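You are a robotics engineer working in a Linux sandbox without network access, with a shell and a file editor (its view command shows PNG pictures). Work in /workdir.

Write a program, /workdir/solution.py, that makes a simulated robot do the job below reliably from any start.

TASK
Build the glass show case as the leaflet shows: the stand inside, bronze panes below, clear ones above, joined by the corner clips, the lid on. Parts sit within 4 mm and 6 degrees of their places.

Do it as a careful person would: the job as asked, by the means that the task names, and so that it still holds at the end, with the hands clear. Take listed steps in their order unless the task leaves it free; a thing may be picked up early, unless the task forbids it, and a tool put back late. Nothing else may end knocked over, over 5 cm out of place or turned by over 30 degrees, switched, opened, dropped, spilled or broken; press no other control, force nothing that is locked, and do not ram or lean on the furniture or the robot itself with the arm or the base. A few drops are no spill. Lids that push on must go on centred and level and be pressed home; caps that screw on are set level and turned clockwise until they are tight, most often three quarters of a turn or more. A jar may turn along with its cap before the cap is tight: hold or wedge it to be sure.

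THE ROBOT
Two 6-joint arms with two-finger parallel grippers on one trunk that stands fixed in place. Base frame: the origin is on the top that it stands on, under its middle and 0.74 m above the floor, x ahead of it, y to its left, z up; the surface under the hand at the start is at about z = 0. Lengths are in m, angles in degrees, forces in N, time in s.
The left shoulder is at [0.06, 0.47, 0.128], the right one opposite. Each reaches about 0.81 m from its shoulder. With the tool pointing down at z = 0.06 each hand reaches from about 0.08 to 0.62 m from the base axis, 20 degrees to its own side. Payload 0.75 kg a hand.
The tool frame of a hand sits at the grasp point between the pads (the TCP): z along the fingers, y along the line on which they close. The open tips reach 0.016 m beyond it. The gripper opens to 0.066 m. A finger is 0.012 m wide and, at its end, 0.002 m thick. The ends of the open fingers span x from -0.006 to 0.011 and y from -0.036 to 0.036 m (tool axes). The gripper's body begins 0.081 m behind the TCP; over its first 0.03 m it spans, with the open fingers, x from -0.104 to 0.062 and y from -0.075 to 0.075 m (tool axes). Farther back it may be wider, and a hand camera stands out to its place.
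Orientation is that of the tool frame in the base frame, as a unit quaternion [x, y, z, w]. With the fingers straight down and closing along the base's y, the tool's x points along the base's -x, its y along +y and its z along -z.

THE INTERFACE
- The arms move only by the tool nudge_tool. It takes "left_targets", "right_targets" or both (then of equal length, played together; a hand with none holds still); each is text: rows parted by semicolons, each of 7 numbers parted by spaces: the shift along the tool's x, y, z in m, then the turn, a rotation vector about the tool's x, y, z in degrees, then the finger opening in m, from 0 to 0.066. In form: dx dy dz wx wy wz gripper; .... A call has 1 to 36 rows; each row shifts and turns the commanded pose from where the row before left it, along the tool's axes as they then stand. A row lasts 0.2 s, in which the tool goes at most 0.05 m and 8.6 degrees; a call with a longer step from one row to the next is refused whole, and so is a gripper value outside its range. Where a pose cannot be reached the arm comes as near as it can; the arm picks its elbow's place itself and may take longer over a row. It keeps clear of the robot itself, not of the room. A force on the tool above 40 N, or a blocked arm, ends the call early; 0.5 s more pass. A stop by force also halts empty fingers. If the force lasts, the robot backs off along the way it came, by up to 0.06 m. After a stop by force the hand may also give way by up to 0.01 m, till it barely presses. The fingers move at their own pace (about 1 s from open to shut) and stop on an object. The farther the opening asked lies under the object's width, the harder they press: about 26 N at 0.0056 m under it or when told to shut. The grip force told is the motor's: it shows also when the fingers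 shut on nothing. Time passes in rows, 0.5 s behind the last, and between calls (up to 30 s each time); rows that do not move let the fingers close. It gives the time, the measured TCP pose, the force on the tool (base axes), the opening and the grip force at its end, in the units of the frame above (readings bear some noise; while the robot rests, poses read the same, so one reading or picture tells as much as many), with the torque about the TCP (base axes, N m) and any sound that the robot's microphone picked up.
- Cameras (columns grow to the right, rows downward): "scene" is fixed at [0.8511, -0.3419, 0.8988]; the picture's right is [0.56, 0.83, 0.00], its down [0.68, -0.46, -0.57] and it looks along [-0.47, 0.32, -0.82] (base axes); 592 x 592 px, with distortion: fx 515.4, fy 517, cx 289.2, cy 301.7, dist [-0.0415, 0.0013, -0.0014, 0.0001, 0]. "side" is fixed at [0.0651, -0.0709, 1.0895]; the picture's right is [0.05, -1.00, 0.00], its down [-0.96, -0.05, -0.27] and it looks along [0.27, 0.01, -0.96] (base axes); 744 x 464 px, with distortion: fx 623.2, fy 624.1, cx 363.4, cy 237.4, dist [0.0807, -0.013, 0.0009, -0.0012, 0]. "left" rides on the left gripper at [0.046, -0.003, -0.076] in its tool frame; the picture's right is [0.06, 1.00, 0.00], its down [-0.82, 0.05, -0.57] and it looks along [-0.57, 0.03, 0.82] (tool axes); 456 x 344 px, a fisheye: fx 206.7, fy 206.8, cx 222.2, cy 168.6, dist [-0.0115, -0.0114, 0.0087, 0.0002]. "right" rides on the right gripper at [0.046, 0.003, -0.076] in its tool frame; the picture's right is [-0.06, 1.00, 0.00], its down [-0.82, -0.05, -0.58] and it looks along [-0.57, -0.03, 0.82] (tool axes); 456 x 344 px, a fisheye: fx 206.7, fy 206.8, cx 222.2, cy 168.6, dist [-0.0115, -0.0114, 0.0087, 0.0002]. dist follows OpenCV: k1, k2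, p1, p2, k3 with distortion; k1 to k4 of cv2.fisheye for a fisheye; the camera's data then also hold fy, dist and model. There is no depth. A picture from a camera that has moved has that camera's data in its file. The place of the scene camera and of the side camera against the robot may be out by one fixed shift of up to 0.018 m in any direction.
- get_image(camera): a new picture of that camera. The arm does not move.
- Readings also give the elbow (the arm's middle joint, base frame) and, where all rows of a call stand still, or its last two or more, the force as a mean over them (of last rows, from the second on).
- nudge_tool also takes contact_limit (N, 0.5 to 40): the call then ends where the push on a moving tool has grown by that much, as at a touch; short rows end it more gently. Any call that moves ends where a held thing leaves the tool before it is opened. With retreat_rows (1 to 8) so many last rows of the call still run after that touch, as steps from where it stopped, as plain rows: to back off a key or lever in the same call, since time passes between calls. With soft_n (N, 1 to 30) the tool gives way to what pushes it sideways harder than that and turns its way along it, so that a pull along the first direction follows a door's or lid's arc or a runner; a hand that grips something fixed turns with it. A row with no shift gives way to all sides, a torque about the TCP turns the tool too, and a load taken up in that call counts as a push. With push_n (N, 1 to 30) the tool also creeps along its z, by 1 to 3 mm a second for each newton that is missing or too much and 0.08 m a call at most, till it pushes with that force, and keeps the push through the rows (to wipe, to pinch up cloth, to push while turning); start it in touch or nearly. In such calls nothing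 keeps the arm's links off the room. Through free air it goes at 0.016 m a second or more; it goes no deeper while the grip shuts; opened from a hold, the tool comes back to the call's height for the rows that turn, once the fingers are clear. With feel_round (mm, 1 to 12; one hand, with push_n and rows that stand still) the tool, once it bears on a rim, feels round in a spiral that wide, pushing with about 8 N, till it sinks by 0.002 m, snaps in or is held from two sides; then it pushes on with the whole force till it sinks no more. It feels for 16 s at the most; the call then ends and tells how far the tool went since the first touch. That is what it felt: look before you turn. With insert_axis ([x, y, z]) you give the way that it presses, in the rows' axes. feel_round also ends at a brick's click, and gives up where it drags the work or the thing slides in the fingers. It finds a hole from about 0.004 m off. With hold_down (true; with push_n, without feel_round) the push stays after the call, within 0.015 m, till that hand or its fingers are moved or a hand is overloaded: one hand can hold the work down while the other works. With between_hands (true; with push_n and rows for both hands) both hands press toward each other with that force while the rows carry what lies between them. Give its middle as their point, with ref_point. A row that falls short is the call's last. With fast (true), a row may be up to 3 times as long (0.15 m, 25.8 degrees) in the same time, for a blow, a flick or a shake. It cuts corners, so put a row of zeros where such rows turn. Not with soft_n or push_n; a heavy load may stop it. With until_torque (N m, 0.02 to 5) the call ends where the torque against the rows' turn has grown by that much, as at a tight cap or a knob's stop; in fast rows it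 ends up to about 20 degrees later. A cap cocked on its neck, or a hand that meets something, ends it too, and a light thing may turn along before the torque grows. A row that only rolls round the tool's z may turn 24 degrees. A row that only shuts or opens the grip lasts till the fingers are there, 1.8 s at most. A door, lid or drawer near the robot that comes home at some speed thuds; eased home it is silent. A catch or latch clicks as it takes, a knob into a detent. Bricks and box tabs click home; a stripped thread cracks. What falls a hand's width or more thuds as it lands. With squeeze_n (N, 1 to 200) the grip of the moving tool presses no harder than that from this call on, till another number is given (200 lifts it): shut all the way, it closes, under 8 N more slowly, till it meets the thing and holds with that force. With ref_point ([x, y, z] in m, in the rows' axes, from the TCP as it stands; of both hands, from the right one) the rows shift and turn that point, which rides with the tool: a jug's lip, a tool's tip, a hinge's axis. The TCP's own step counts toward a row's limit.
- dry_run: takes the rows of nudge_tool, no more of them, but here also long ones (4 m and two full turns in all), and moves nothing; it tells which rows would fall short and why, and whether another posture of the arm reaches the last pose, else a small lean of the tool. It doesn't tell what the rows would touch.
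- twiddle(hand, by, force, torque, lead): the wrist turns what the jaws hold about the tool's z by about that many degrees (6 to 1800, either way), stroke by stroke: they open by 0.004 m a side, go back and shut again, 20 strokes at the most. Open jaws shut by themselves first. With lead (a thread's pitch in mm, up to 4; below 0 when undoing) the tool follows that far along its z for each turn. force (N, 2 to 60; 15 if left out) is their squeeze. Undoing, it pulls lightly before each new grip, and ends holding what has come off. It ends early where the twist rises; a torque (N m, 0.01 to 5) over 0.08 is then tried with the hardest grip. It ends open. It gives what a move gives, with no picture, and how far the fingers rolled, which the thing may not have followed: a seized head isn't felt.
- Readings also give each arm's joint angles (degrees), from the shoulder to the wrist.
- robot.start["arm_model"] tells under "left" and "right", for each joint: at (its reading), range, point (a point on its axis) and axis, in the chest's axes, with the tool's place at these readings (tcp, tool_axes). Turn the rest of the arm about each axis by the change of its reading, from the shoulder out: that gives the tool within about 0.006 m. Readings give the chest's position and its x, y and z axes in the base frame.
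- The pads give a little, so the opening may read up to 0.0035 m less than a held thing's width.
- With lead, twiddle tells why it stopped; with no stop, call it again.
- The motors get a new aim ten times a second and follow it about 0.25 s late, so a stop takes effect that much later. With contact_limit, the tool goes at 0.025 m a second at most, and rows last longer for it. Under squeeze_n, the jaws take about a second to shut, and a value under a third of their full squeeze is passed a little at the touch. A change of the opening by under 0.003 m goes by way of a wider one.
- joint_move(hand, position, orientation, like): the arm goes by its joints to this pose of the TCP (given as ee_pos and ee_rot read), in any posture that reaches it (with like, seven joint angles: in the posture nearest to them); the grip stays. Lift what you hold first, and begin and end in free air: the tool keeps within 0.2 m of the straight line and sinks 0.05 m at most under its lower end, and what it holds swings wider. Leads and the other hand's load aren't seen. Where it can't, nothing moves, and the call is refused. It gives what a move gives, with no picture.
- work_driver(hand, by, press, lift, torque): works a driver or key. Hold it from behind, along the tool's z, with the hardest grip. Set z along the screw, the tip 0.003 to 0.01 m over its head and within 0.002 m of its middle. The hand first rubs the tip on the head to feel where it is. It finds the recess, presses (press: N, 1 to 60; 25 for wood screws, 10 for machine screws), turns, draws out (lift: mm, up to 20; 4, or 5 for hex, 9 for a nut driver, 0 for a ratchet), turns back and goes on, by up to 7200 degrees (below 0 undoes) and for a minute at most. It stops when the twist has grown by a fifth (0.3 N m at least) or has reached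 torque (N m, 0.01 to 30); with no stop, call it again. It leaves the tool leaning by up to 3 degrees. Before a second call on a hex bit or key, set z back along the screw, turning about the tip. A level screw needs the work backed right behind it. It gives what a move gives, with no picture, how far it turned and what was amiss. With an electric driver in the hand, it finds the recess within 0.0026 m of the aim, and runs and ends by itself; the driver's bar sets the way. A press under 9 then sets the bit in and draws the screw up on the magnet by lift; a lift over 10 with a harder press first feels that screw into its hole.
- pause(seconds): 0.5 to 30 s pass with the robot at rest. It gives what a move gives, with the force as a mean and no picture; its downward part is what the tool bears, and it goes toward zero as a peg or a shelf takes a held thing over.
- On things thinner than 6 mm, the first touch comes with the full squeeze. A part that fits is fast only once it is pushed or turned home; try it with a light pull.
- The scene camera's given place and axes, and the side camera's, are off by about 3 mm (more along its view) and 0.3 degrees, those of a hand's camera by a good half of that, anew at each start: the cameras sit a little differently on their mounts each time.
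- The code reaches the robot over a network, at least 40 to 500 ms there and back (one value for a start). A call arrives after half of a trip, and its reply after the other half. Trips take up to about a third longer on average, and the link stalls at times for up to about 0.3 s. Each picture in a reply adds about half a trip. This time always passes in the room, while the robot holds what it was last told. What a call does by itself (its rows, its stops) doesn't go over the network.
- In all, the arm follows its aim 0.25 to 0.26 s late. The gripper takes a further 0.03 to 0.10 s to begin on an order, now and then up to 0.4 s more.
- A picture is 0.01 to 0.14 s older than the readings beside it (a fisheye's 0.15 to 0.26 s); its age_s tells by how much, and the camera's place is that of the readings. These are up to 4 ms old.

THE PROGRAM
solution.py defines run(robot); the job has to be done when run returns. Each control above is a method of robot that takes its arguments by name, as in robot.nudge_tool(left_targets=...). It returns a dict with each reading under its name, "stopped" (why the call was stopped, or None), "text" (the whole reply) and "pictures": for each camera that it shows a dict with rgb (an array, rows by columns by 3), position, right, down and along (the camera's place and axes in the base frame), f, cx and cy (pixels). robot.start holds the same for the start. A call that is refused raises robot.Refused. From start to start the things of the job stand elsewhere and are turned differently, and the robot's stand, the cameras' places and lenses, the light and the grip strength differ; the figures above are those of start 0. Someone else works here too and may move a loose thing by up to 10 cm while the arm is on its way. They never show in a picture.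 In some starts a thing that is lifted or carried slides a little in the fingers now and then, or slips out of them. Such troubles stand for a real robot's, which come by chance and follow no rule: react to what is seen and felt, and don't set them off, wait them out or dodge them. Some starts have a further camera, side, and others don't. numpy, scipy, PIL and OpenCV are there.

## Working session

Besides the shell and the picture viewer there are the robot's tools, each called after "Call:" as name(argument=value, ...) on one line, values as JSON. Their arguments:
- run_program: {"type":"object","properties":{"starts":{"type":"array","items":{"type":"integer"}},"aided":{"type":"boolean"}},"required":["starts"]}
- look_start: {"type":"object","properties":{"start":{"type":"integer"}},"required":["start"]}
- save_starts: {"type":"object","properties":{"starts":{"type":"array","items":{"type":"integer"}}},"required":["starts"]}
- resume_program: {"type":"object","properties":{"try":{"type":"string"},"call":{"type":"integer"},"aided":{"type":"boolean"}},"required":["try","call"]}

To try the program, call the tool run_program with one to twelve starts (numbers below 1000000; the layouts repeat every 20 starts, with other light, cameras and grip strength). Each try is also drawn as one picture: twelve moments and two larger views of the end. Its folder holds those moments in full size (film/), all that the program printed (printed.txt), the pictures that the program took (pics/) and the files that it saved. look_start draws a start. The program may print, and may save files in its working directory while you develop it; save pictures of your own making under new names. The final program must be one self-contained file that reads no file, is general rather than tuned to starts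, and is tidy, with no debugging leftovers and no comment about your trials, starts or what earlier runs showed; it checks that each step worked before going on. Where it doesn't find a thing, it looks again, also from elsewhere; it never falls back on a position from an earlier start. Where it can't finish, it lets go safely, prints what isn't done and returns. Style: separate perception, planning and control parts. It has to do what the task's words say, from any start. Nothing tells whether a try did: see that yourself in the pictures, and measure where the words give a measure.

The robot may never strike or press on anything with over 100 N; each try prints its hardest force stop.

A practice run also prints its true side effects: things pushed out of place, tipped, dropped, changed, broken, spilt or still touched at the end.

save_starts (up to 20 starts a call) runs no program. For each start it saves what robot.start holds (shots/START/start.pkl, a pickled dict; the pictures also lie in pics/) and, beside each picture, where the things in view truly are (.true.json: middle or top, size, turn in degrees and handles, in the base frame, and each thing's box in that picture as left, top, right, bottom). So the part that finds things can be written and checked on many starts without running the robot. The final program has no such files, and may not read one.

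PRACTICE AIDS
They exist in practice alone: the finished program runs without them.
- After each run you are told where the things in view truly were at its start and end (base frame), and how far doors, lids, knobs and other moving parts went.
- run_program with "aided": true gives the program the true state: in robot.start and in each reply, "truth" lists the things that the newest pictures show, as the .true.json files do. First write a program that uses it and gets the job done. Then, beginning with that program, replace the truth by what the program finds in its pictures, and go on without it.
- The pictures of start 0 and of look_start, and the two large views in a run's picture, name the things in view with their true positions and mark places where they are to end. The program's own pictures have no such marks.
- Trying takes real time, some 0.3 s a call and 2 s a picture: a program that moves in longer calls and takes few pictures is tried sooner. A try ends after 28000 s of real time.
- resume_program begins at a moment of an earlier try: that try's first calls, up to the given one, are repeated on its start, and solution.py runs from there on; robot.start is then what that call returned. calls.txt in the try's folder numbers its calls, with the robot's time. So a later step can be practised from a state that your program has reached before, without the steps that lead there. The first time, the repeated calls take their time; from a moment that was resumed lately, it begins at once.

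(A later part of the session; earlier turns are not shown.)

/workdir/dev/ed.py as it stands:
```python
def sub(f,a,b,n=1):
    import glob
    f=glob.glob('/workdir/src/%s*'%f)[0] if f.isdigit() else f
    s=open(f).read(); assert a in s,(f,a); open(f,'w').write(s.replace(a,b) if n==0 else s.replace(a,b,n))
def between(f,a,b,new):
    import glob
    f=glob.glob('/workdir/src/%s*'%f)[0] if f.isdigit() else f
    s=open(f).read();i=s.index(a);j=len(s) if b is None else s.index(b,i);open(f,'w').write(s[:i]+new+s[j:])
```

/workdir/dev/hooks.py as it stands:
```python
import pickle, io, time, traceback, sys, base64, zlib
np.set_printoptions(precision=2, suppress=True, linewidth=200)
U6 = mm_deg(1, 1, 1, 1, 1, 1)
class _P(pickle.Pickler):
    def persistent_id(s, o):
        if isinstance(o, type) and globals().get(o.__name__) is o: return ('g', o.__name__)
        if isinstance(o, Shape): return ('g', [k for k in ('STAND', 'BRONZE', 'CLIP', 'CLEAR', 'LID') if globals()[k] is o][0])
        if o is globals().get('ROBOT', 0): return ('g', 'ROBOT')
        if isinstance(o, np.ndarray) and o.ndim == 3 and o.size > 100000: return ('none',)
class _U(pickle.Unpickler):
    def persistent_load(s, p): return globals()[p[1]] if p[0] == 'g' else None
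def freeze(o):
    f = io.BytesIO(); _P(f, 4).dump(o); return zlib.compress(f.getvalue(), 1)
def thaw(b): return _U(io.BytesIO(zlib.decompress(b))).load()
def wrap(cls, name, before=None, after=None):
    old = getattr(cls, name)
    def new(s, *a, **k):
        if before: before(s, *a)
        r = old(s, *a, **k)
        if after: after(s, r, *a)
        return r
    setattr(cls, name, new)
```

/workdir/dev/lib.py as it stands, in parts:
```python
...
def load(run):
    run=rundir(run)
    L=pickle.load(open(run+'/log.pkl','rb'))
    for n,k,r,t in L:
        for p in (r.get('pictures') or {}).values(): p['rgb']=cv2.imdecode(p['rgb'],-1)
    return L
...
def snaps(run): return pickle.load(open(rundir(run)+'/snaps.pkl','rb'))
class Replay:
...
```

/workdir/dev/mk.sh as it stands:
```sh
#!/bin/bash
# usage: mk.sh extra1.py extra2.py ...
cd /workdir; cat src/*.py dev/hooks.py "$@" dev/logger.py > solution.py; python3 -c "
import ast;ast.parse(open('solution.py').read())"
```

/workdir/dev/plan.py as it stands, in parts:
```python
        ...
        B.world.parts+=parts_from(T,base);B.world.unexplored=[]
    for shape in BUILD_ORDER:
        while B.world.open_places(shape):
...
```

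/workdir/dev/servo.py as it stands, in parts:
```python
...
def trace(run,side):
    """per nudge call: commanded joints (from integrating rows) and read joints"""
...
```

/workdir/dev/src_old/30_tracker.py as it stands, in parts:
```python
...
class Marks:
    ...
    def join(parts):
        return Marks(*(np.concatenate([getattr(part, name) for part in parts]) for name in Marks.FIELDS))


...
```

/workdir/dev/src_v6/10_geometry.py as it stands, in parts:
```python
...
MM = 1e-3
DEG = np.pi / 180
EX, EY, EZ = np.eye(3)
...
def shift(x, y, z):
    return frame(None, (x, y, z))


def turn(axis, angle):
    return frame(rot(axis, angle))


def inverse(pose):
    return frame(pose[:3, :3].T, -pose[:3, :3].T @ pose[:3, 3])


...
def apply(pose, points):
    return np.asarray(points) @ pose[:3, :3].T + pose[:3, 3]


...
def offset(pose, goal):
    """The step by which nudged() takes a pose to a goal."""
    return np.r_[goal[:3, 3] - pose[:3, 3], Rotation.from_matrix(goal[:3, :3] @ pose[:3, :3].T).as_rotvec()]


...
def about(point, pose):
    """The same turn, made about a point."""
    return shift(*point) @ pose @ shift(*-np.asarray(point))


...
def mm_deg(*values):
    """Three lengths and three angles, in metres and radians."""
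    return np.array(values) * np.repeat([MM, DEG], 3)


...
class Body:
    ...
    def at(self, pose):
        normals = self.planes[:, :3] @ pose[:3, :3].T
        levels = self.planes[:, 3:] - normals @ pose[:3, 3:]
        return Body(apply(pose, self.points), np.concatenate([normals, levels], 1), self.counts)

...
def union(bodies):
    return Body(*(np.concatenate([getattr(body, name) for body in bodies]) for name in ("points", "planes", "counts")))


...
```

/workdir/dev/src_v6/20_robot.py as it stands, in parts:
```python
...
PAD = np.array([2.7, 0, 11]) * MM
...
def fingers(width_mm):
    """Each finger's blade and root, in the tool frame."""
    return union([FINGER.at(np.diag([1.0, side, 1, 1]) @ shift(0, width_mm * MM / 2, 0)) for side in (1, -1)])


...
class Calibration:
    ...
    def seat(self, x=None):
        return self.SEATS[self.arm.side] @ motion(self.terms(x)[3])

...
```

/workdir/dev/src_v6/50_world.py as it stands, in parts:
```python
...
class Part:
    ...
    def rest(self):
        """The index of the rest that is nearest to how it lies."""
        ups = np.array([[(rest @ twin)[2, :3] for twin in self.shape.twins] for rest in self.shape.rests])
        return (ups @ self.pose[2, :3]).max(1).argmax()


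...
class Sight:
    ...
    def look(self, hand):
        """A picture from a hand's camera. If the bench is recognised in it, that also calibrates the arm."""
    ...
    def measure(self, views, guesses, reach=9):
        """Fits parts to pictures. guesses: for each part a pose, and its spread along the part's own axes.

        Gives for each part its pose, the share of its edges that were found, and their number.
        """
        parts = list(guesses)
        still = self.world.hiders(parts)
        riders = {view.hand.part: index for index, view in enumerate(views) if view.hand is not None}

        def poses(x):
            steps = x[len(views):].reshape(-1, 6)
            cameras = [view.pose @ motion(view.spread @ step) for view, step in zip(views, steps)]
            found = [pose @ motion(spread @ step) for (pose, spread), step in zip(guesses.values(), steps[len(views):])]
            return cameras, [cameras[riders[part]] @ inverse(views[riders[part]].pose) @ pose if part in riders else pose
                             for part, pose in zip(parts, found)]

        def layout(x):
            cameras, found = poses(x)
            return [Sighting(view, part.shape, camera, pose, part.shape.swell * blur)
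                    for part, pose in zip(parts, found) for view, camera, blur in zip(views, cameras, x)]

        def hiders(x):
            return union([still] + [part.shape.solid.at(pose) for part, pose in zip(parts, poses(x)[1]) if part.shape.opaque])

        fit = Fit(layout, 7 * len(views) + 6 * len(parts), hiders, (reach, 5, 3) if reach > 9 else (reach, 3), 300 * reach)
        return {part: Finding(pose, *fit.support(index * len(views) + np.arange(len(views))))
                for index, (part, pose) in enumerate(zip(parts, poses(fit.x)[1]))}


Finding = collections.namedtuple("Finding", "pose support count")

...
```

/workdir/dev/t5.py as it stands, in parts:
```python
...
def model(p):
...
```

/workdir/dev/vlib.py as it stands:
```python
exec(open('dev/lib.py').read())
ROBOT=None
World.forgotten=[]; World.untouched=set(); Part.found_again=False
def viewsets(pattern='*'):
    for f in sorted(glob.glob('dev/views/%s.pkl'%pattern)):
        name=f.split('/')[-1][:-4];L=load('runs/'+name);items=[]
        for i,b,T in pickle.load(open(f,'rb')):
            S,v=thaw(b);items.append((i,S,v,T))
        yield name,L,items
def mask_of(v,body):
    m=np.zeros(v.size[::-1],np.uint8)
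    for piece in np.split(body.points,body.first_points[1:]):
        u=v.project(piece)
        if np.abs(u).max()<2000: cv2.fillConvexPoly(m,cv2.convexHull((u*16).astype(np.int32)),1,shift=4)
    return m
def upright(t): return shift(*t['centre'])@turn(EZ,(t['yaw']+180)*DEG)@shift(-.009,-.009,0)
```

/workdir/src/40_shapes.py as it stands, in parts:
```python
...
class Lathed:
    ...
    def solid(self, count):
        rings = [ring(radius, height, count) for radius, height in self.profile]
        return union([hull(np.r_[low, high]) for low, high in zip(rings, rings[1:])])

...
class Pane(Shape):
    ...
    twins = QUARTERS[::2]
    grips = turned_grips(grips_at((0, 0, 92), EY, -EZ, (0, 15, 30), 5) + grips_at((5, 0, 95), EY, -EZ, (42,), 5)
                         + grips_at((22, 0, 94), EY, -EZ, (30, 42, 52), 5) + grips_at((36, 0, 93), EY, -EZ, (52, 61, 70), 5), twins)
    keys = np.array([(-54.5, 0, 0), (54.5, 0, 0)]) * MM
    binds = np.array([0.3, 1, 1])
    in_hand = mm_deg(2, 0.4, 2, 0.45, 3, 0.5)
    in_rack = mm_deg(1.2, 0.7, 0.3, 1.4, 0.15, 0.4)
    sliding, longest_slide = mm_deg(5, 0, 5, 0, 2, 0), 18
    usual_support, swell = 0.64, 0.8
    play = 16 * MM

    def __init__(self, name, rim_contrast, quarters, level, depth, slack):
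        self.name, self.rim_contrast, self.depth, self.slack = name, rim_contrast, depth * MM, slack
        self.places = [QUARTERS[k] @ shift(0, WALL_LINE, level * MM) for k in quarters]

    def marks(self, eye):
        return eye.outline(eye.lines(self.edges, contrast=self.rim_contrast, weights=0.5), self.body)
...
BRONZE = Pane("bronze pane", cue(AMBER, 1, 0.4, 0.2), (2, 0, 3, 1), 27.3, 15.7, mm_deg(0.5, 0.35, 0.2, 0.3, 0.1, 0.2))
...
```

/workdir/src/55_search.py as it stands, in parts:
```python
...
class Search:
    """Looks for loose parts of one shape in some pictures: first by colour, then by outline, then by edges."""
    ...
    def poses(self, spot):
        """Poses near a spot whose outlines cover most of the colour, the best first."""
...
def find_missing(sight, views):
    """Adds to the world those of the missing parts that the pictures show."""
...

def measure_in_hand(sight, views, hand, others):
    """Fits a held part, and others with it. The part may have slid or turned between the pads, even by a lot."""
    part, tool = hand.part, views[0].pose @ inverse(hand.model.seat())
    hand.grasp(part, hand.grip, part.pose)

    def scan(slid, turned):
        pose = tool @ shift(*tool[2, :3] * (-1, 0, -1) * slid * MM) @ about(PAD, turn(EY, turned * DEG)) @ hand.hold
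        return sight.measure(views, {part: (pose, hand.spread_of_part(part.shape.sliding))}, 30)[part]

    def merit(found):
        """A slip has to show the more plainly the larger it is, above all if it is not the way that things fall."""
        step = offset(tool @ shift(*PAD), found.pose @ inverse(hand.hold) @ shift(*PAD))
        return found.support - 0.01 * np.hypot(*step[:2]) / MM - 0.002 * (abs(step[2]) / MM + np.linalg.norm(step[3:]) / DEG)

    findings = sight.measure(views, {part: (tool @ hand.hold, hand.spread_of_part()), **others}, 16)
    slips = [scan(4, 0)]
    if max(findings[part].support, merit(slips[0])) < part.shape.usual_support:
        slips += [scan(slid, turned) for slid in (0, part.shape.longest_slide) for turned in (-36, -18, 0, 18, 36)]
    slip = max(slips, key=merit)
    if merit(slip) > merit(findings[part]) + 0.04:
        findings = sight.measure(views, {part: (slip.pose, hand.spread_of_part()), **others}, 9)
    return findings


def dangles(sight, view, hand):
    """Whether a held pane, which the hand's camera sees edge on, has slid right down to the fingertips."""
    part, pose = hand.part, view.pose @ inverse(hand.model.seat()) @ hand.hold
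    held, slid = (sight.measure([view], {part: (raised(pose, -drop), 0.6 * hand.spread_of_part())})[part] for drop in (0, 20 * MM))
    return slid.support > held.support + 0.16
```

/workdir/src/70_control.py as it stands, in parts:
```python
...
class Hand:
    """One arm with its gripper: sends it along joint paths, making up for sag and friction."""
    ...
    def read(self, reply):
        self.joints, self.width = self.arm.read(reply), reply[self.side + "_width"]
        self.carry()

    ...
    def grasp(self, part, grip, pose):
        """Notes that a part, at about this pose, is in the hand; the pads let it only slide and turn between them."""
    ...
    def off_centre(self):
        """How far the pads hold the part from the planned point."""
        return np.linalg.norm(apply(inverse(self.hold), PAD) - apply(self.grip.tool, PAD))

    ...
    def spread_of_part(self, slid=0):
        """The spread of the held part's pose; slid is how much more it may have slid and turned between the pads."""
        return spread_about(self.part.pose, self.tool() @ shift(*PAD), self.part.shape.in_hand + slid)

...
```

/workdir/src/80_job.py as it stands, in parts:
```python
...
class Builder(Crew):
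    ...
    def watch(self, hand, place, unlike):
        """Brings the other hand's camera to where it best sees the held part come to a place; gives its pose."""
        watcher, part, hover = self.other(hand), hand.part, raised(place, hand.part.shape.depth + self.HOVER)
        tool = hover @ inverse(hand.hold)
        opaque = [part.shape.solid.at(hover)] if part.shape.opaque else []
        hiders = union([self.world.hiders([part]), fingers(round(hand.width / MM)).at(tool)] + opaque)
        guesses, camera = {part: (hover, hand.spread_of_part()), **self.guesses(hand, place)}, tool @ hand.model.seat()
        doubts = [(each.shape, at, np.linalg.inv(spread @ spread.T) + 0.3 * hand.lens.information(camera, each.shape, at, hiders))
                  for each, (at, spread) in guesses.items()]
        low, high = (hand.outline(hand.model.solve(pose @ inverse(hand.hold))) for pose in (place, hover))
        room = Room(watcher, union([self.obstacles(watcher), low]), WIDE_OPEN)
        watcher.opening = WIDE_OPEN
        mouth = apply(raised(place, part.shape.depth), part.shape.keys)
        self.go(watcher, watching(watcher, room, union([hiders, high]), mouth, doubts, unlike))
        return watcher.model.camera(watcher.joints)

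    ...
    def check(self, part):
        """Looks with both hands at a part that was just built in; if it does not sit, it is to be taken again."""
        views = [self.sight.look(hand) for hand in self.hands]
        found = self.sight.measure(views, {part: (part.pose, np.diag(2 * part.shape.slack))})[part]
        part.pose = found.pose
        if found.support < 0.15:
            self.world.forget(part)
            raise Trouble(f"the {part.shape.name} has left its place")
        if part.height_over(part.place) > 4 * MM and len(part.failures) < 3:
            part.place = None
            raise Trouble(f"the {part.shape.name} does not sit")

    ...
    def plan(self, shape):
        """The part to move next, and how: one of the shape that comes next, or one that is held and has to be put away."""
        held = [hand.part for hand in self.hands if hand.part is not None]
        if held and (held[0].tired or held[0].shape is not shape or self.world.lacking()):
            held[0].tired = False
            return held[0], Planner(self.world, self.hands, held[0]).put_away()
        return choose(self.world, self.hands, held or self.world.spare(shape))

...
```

View /workdir/v/a.png

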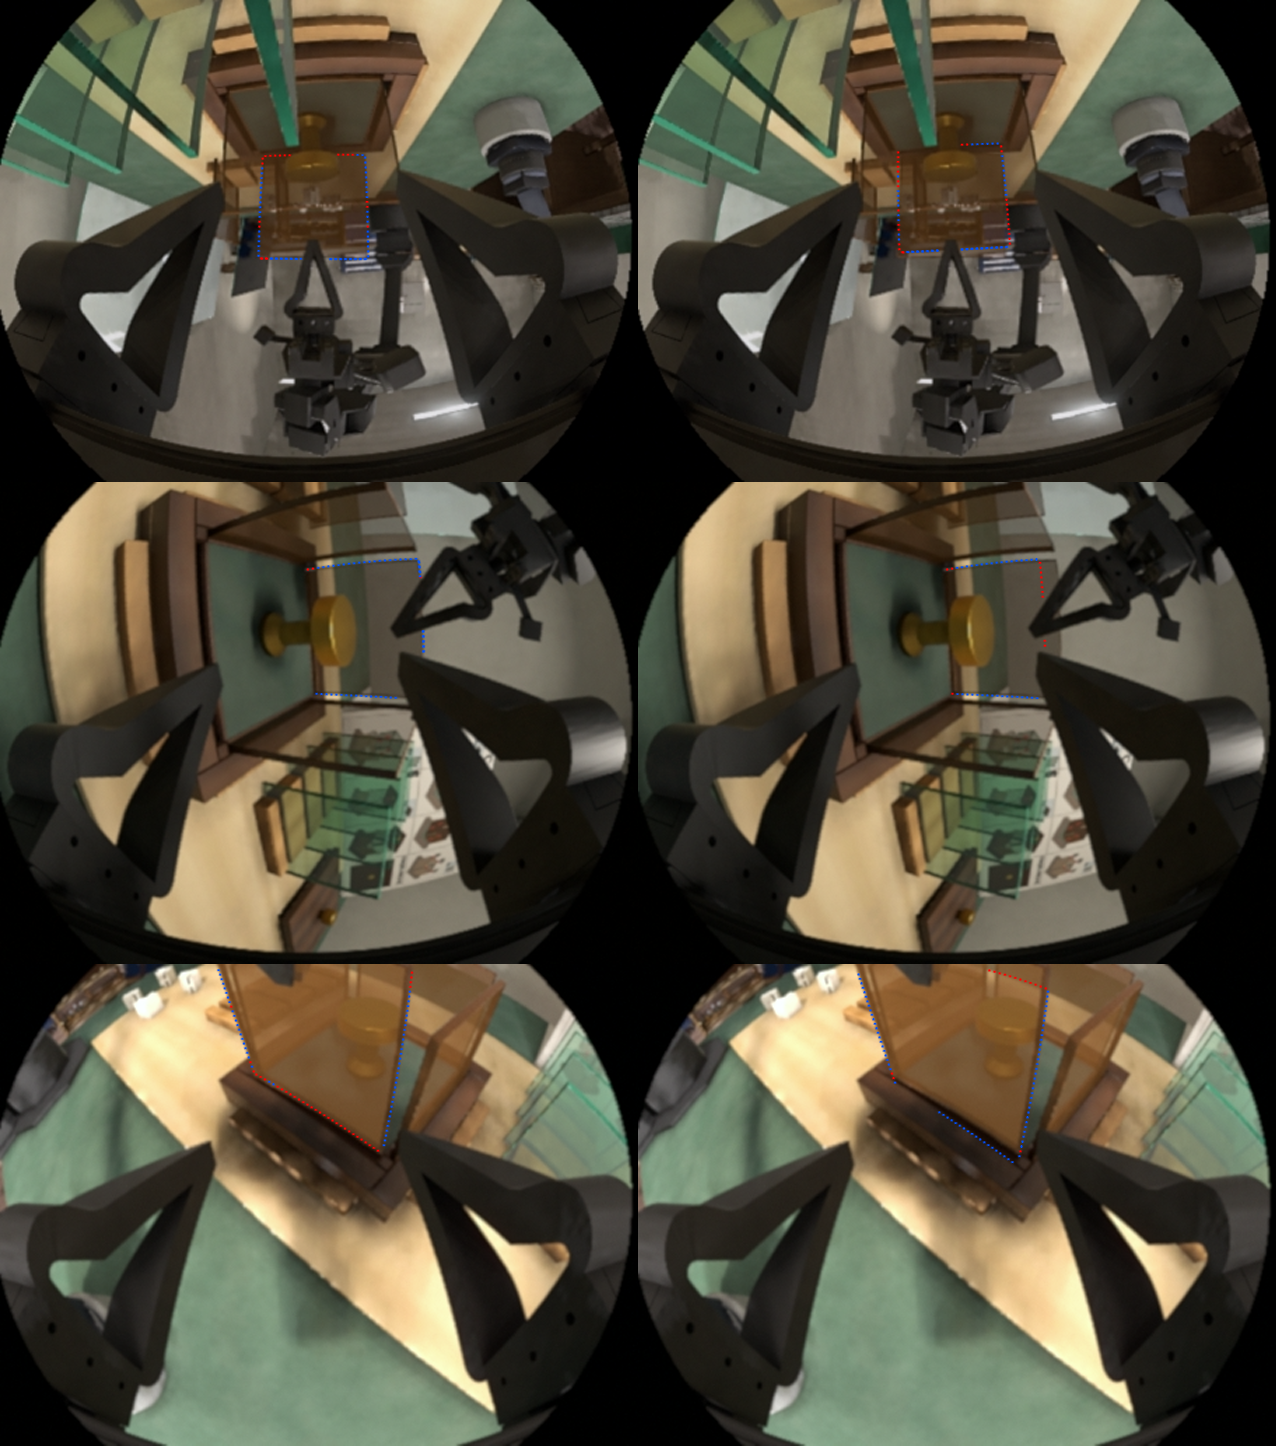

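```bash
cd /workdir; python3 - <<'E'
exec(open('dev/ed.py').read())
between('55','def measure_in_hand(','def dangles(','''def measure_in_hand(sight, views, hand, others):
    """Fits a held part, and others with it. The part may have slid or turned between the pads, even by a lot."""
    part, tool = hand.part, views[0].pose @ inverse(hand.model.seat())
    hand.grasp(part, hand.grip, part.pose)

    def fit(pose, reach):
        return sight.measure(views, {part: (pose, hand.spread_of_part()), **others}, reach)

    def scan(slid, turned):
        pose = tool @ shift(*tool[2, :3] * (-1, 0, -1) * slid * MM) @ about(PAD, turn(EY, turned * DEG)) @ hand.hold
        return sight.measure(views, {part: (pose, hand.spread_of_part(part.shape.sliding))}, 30)[part]

    def clarity(found):
        """The hand's own camera sees a pane edge on, and cannot tell whether it has slid."""
        support, count = found.in_last_view if isinstance(part.shape, Pane) else (found.support, found.count)
        return support * count / (count + 4)

    def gain(slip):
        """A slip has to show the more plainly the larger it is, above all if it is not the way that things fall."""
        step = offset(tool @ shift(*PAD), slip.pose @ inverse(findings[part].pose) @ tool @ shift(*PAD))
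        size = np.linalg.norm(step / mm_deg(3, 3, 6, 8, 8, 8))
        return clarity(slip) - clarity(findings[part]) - 0.04 + 0.15 * np.expm1(-size ** 2)

    holds = [hand.hold] + [inverse(hand.grip.tool)] * int(hand.off_centre() > 4 * MM)
    findings = max((fit(tool @ hold, 16) for hold in holds), key=lambda each: clarity(each[part]))
    slips = [scan(4, 0)]
    if max(clarity(findings[part]), clarity(slips[0])) < part.shape.usual_support:
        slips += [scan(slid, turned) for slid in (0, part.shape.longest_slide) for turned in (-36, -18, 0, 18, 36)]
    slip = max(slips, key=gain)
    return fit(slip.pose, 9) if gain(slip) > 0 else findings


''')
sub('50','''        return {part: Finding(pose, *fit.support(index * len(views) + np.arange(len(views))))
                for index, (part, pose) in enumerate(zip(parts, poses(fit.x)[1]))}''','''        probes = np.arange(len(parts) * len(views)).reshape(len(parts), -1)
        return {part: Finding(pose, *fit.support(own), fit.support(own[-1:])) for part, pose, own in zip(parts, poses(fit.x)[1], probes)}''')
sub('50','"pose support count")','"pose support count in_last_view")')
sub('50','''        Gives for each part its pose, the share of its edges that were found, and their number.''','''        Gives for each part its pose, the share of its edges that were found and their number, also for the last view alone.''')
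sub('40','usual_support, swell = 0.64, 0.8','usual_support, swell = 0.55, 0.8')
sub('80','''        opaque = [part.shape.solid.at(hover)] if part.shape.opaque else []
        hiders = union([self.world.hiders([part]), fingers(round(hand.width / MM)).at(tool)] + opaque)
''','''        opaque = [part.shape.solid.at(hover)] if part.shape.opaque else []
        murky = [each.solid() for each in self.world.parts if each.shape is BRONZE and each is not part]
        hiders = union([self.world.hiders([part]), fingers(round(hand.width / MM)).at(tool)] + opaque + murky)
''')
E
(python3 dev/holdjumps.py '020_start34[0-6]' > /tmp/a.txt;python3 dev/slidetest.py '020_start341' 2 >> /tmp/a.txt ) & (python3 dev/holdjumps.py '020_start34[89]' > /tmp/b.txt;python3 dev/slidetest.py '019_start325' 2 >> /tmp/b.txt); wait; cat /tmp/a.txt /tmp/b.txt
```

```text
340 94 bronze pane 2 err prior 1 plain 2 new 2 sup 0.58 0.58
340 159 bronze pane 2 err prior 1 plain 1 new 9 sup 0.46 0.54
340 162 bronze pane 2 err prior 8 plain 13 new 2 sup 0.43 0.50
340 165 bronze pane 2 err prior 2 plain 2 new 2 sup 0.45 0.45
340 168 bronze pane 2 err prior 7 plain 12 new 1 sup 0.49 0.50
340 184 bronze pane 2 err prior 11 plain 2 new 2 sup 0.65 0.65
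341 32 stand 2 err prior 4 plain 1 new 1 sup 0.53 0.53
341 119 bronze pane 2 err prior 1 plain 1 new 1 sup 0.43 0.43
341 347 clip 1 err prior 0 plain 3 new 3 sup 0.52 0.52
342 226 clip 1 err prior 2 plain 2 new 2 sup 0.37 0.37
342 244 clip 1 err prior 2 plain 1 new 1 sup 0.41 0.41
342 263 clip 1 err prior 2 plain 1 new 1 sup 0.29 0.29
342 281 clip 1 err prior 2 plain 1 new 1 sup 0.32 0.32
345 86 bronze pane 2 err prior 1 plain 1 new 1 sup 0.64 0.64
345 227 clip 2 err prior 3 plain 1 new 1 sup 0.60 0.60
345 448 lid 2 err prior 6 plain 1 new 1 sup 0.68 0.68
346 33 stand 2 err prior 3 plain 2 new 2 sup 0.51 0.51
346 195 bronze pane 2 err prior 3 plain 4 new 4 sup 0.59 0.59
346 198 bronze pane 2 err prior 10 plain 10 new 2 sup 0.59 0.71
346 330 clear pane 2 err prior 0 plain 2 new 2 sup 0.64 0.64
346 429 clear pane 2 err prior 1 plain 1 new 1 sup 0.53 0.53
346 434 clear pane 2 err prior 25 plain 23 new 23 sup 0.46 0.46
346 438 clear pane 2 err prior 11 plain 11 new 1 sup 0.48 0.55
346 449 clear pane 2 err prior 1 plain 1 new 1 sup 0.63 0.63
346 475 clear pane 2 err prior 11 plain 6 new 4 sup 0.41 0.48
341 93 bronze pane 2 err 2 2 14 sup 0.53 0.53 0.46 slid 11 2
stand 2 bad [0 0 0] median [0.85 0.85 0.83 0.55 0.   0.  ]
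bronze pane 7 bad [0 0 1] median [ 0.7   0.7   0.64  1.86 -0.19  0.07]
clip 10 bad [0 0 0] median [0.87 0.87 0.84 0.51 0.   0.  ]
clear pane 6 bad [0 0 0] median [0.66 0.66 0.66 1.06 0.07 0.12]
lid 3 bad [0 0 0] median [0.98 0.98 1.32 0.53 0.   0.  ]
348 82 bronze pane 2 err prior 4 plain 1 new 1 sup 0.62 0.62
348 89 bronze pane 2 err prior 1 plain 2 new 2 sup 0.53 0.53
348 93 bronze pane 2 err prior 8 plain 12 new 1 sup 0.60 0.69
348 99 bronze pane 2 err prior 12 plain 18 new 1 sup 0.56 0.65
348 104 bronze pane 2 err prior 22 plain 23 new 1 sup 0.57 0.62
348 107 bronze pane 2 err prior 15 plain 16 new 6 sup 0.53 0.59
348 110 bronze pane 2 err prior 2 plain 2 new 1 sup 0.57 0.57
348 119 bronze pane 2 err prior 13 plain 10 new 1 sup 0.51 0.62
348 126 bronze pane 2 err prior 25 plain 26 new 2 sup 0.46 0.68
348 131 bronze pane 2 err prior 36 plain 37 new 2 sup 0.44 0.67
348 134 bronze pane 2 err prior 35 plain 35 new 1 sup 0.34 0.60
348 139 bronze pane 2 err prior 27 plain 27 new 2 sup 0.48 0.70
348 145 bronze pane 2 err prior 10 plain 11 new 1 sup 0.53 0.66
348 157 bronze pane 2 err prior 2 plain 2 new 4 sup 0.57 0.62
348 354 clip 2 err prior 7 plain 7 new 7 sup 0.16 0.16
348 356 clip 1 err prior 2 plain 3 new 7 sup 0.12 0.37
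349 128 bronze pane 2 err prior 1 plain 1 new 1 sup 0.54 0.54
325 211 clip 1 err 1 1 14 sup 0.46 0.46 0.41 slid 6 -19
325 327 clear pane 2 err 24 1 1 sup 0.43 0.77 0.77 slid 10 1
325 338 clear pane 2 err 26 1 1 sup 0.47 0.79 0.79 slid 15 -3
325 348 clear pane 2 err 27 2 2 sup 0.48 0.78 0.78 slid 16 5
325 363 clear pane 2 err 24 2 14 sup 0.39 0.73 0.60 slid 16 -5
325 375 clear pane 2 err 21 3 3 sup 0.39 0.73 0.73 slid 16 -3
325 385 clear pane 2 err 17 2 3 sup 0.33 0.68 0.66 slid 2 -6
325 399 clear pane 2 err 18 1 1 sup 0.33 0.77 0.77 slid 17 -0
325 410 clear pane 2 err 10 1 1 sup 0.54 0.72 0.71 slid 9 -2
325 421 clear pane 2 err 11 1 1 sup 0.53 0.72 0.71 slid 0 2
stand 3 bad [0 0 0] median [1.33 1.33 1.3  0.47 0.   0.  ]
bronze pane 9 bad [0 0 0] median [0.85 0.85 0.76 0.36 0.13 0.11]
clip 10 bad [0 0 1] median [1.29 1.29 1.17 0.55 0.   0.  ]
clear pane 9 bad [9 0 1] median [21.05  1.19  1.19  1.89  0.92  0.29]
```

```bash
cd /workdir; python3 - <<'E'
exec(open('dev/ed.py').read())
sub('80','''        found = self.sight.measure(views, {part: (part.pose, np.diag(2 * part.shape.slack))})[part]
        part.pose = found.pose
''','''        fits = [self.sight.measure(views, {part: (pose, np.diag(2 * part.shape.slack))})[part] for pose in (part.pose, part.place)]
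        found = max(fits, key=lambda each: each.support)
        part.pose = found.pose
''')
E
cat dev/truthparts.py; cat dev/det2.py
```

```text
def parts_from(things, base):
    out = {}
    for t in things:
        c = np.array(t['centre']);c[:2] = apply(base, c)[:2];yaw = t['yaw'] * DEG
        if t['name'] == 'corner clip': p = Part(CLIP, shift(*c) @ turn(EZ, yaw + np.pi) @ shift(-.009, -.009, 0))
        elif t['name'] == 'display stand': p = Part(STAND, shift(*c) @ shift(0, 0, -.034))
        elif t['name'] == 'case lid': p = Part(LID, shift(*c) @ turn(EZ, yaw) @ shift(0, 0, -.0215))
        else: continue
        out[tuple(c.round(2))] = p
    return list(out.values())
def find_parts(builder, views):
    things = [t for l in ROBOT.log for t in (l[2].get('truth') or [])]
    pl = [t for t in things if t['name'] == 'case plinth'][0]['centre']
    return parts_from(things, shift(-pl[0], -pl[1], 0))
# usage: det2.py pattern : detection benchmark on explore views and search triples of the views sets
exec(open('dev/vlib.py').read())
if os.environ.get('X'): exec(os.environ['X'])
NAMES={'clip':'corner clip','stand':'display stand','lid':'case lid'}
def verdict(p,T):
    shape=p.shape;c=apply(p.pose,(shape.solid.points.max(0)+shape.solid.points.min(0))/2)
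    ts=[t for t in T if t['name']==NAMES[shape.name]]
    if not ts: return None,'FALSE'
    t=min(ts,key=lambda t:np.linalg.norm(t['centre']-c));e=np.linalg.norm(t['centre']-c)
    tilt=np.degrees(np.arccos(abs(p.pose[2,2])));ok=e<.005 and abs(tilt-min(t['tilt'],180-t['tilt']))<12
    if ok and shape is CLIP and t['tilt']==0: ok=shape.apart(p.pose,upright(t))<.005
    return t,'ok' if ok else 'WRONG(%.0fmm r%d)'%(e/MM,p.rest()) if e<.025 else 'FALSE'
MER=[]
wrap(Search,'judge',None,lambda s,r,*a:MER.append(r))
tot=collections.Counter()
for name,L,items in viewsets(sys.argv[1]):
    tr=open('runs/%s/trace.txt'%name).read().split('\n');by={i:(S,v,T) for i,S,v,T in items}
    groups=[[i for i in by if i<=22][1:]]
    for l in tr:
        if l.endswith(' search'):
            k=int(l.split()[0]);g=[i for i in by if k<i<=k+9][:3]
            if len(g)==3 and len(groups)<int(os.environ.get('G',4)): groups.append(g)
    for g in groups:
        S=by[g[-1]][0];V=[refill(by[i][1],L) for i in g];T={(t['name'],*t['centre'].round(2)):t for i in g for t in by[i][2] if t['centre'][2]<.055}.values()
        S.world.parts=[p for p in S.world.parts if p.racked or p.place is not None];n0=len(S.world.parts);t0=time.time()
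        C=[Clues(v,S.world.known()) for v in V];o=[];hit=[]
        for shape in (LID,STAND,CLIP):
            while S.world.lacks(shape):
                MER.clear();p=Search(S,C,shape).best();m=sorted((r[0] for r in MER),reverse=True)[:2]
                if p is None:
                    if m: o.append('(%s rej %.2f)'%(shape.name,m[0]))
                    break
                S.world.parts.append(p);t,w=verdict(p,T);hit.append(t);tot[w[:5]]+=1
                o.append('%s %s %s'%(shape.name[0],w,'/'.join('%.2f'%x for x in m)))
                for c in C: c.cover(p.solid())
        for t in T:
            if t['name'] in NAMES.values() and not any(t is h for h in hit):
                n=sum(bool(v.sees(t['centre'][None])[0]) and np.linalg.norm(v.pose[:3,3]-t['centre'])<.36 for v in V)
                if n>=2: o.append('MISSED %s %s seen %d'%(t['name'],(t['centre']/MM).round(),n));tot['miss']+=1
        print(name[-3:],g[0],' | '.join(o),'%.0fs'%(time.time()-t0),flush=True)
print(dict(tot))
```

```bash
cd /workdir; cat > dev/redet.py <<'E'
# usage: redet.py glob : redo the exploration's detection; compare with truth; keep the builder for plan.py
exec(open('dev/lib.py').read())
if os.environ.get('X'): exec(os.environ['X'])
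NAMES={'clip':'corner clip','stand':'display stand','lid':'case lid'}
MER=[];wrap(Search,'judge',None,lambda s,r,*a:MER.append(r[0]))
_b=Search.best
def best(s):
    MER.clear();p=_b(s)
    if p is not None: p.mer=sorted(MER)[::-1][:2]
    return p
Search.best=best
for d in sorted(glob.glob('runs/'+sys.argv[1])):
    L=load(d);pl=np.array([t for l in L for t in (l[2].get('truth') or []) if t['name']=='case plinth'][0]['centre'])*(1,1,0)
    end=int([l for l in open(d+'/trace.txt') if 'EXPLORED' in l][0].split()[0]);V=[];SN=snaps(d)
    for tag,i,b in [s for s in SN if s[0]=='look' and s[1]<end][2:]:
        ROBOT=Replay(L,i);S,h=thaw(b);v=S.look(h);v.hand=None;V.append(v)
    T=[t for l in L[:end+1] for t in (l[2].get('truth') or [])];t0=time.time();find_missing(S,V);o=[]
    for p in S.world.parts[8:]:
        c=apply(p.pose,(p.shape.solid.points.max(0)+p.shape.solid.points.min(0))/2)
        e=min(np.linalg.norm(np.array(t['centre'])-pl-c) for t in T if t['name']==NAMES[p.shape.name])
        o.append('%s r%d e%.0f %s'%(p.shape.name,p.rest(),e/MM,'/'.join('%.2f'%m for m in getattr(p,'mer',[]))))
    print(d[-3:],' | '.join(o),'%.0fs'%(time.time()-t0),flush=True)
    ROBOT=Replay(L,end);B=thaw(next(s for s in SN if s[0] in('advance','search'))[2])[0];B.world.parts=B.world.parts[:8]+S.world.parts[8:];B.world.unexplored=[]
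    open('dev/w%s.bin'%d[-3:],'wb').write(freeze(B))
E
(python3 dev/redet.py '020_start34[0-6]' > /tmp/a.txt & python3 dev/redet.py '020_start3[45][89]' > /tmp/b.txt;python3 dev/redet.py '020_start350' >> /tmp/b.txt; python3 dev/redet.py '01[89]_start3[02]1' >> /tmp/b.txt; wait); cat /tmp/a.txt /tmp/b.txt
```

```text
340 lid r0 e1 0.76/0.76 | stand r1 e2 0.49/0.33 | clip r0 e1 0.61/0.43 | clip r0 e1 0.67/0.54 | clip r0 e0 0.66/0.44 | clip r0 e1 0.63/0.48 29s
341 lid r0 e0 0.64/0.61 | stand r1 e2 0.48/0.30 | clip r2 e2 0.68/0.62 | clip r0 e1 0.45/0.39 | clip r0 e1 0.46/0.31 | clip r0 e1 0.47/0.34 20s
342 lid r0 e1 0.60/0.59 | stand r0 e1 0.73/0.29 | clip r3 e1 0.83/0.59 | clip r0 e1 0.70/0.46 | clip r0 e1 0.56/0.43 | clip r0 e1 0.65/0.46 28s
345 lid r0 e1 0.62 | stand r0 e1 0.76/0.41 | clip r0 e2 0.73/0.49 | clip r0 e1 0.62/0.50 | clip r0 e2 0.54/0.38 | clip r0 e1 0.57/0.41 32s
346 lid r0 e1 0.65/0.65 | stand r1 e2 0.48/0.27 | clip r0 e1 0.63/0.53 | clip r0 e1 0.62/0.48 | clip r0 e1 0.58/0.43 | clip r0 e1 0.70/0.49 40s
348 lid r0 e1 0.67/0.67 | stand r0 e1 0.67/0.34 | clip r3 e1 0.77/0.47 | clip r0 e0 0.52/0.38 | clip r0 e1 0.50/0.38 | clip r0 e0 0.50/0.37 30s
349 lid r0 e1 0.62 | stand r0 e1 0.55/0.30 | clip r0 e0 0.65/0.60 | clip r0 e2 0.72/0.60 | clip r0 e0 0.61/0.38 | clip r0 e0 0.56/0.47 35s
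359 lid r0 e0 0.63 | stand r0 e1 0.63/0.32 | clip r0 e1 0.62/0.51 | clip r0 e1 0.59/0.40 | clip r0 e1 0.69/0.47 | clip r0 e1 0.56/0.41 29s
350 lid r0 e0 0.59 | stand r0 e1 0.71/0.30 | clip r0 e1 0.78/0.64 | clip r1 e1 0.74/0.54 | clip r0 e0 0.64/0.45 | clip r0 e0 0.60/0.47 24sTraceback (most recent call last):
  File "/workdir/dev/redet.py", line 16, in <module>
    ROBOT=Replay(L,i);S,h=thaw(b);v=S.look(h);v.hand=None;V.append(v)
                                    ~~~~~~^^^
  File "/workdir/src/50_world.py", line 195, in look
    landmarks, hiders = self.world.landmarks(), self.world.hiders()
                        ~~~~~~~~~~~~~~~~~~~~^^
  File "/workdir/src/50_world.py", line 67, in landmarks
    return [(BENCH, np.eye(4))] + [(part.shape, part.pose) for part in self.parts if part in self.untouched]
                                                                                             ^^^^^^^^^^^^^^
AttributeError: 'World' object has no attribute 'untouched'
```

```bash
cd /workdir; sed -i 's/    for shape in BUILD_ORDER:/    for shape in BUILD_ORDER[:int(os.environ.get("N",5))]:/' dev/plan.py; (N=3 python3 dev/plan.py 341 342 > /tmp/a.txt 2>&1 & N=3 python3 dev/plan.py 348 350 > /tmp/b.txt 2>&1; wait); cat /tmp/a.txt /tmp/b.txt | cut -c1-200
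```

```text
341 stand left [127. 428.] rest 1 -> [ 0.  0. 27.] True cost 2.3 leans 23 60 [124. -29.  54. -66.] [  99.   79.   46. -114.] 2.7s 
341 clip left [ 80. 450.] rest 2 -> [ 90. 353.  30.] False cost 2.4 leans 45 45 [ 161. -111.   27.  138.] [ 93. -20.  96. -24.] 4.2s 
342 clip left [ 88. 445.] rest 3 -> [ 57. 372.  30.] False cost 2.9 leans 36 54 [110. -30.  72. -41.] [140. -72.  57. 140.] 4.9s 
348 clip left [ 39. 462.] rest 3 -> [ 97. 392.  30.] False cost 3.1 leans 36 54 [149. -45.  49. -46.] [143. -73.  53. 140.] 9.2s 
350 clip left [-41. 461.] rest 1 -> [ 92. 383.  21.] False cost 1.2 leans 0 0 [154.  -1.  48.  38.] [124.  -1.  52. -98.] 2.6s 
350 clip left [ 92. 383.] rest 1 -> [ 61. -61. 138.] True cost 1.1 leans 60 30 [122. -53.  78. 144.] [  58.  -17.   59. -150.] 1.3s 
```

```bash
cd /workdir; dev/mk.sh
```

```text
(no output)
```

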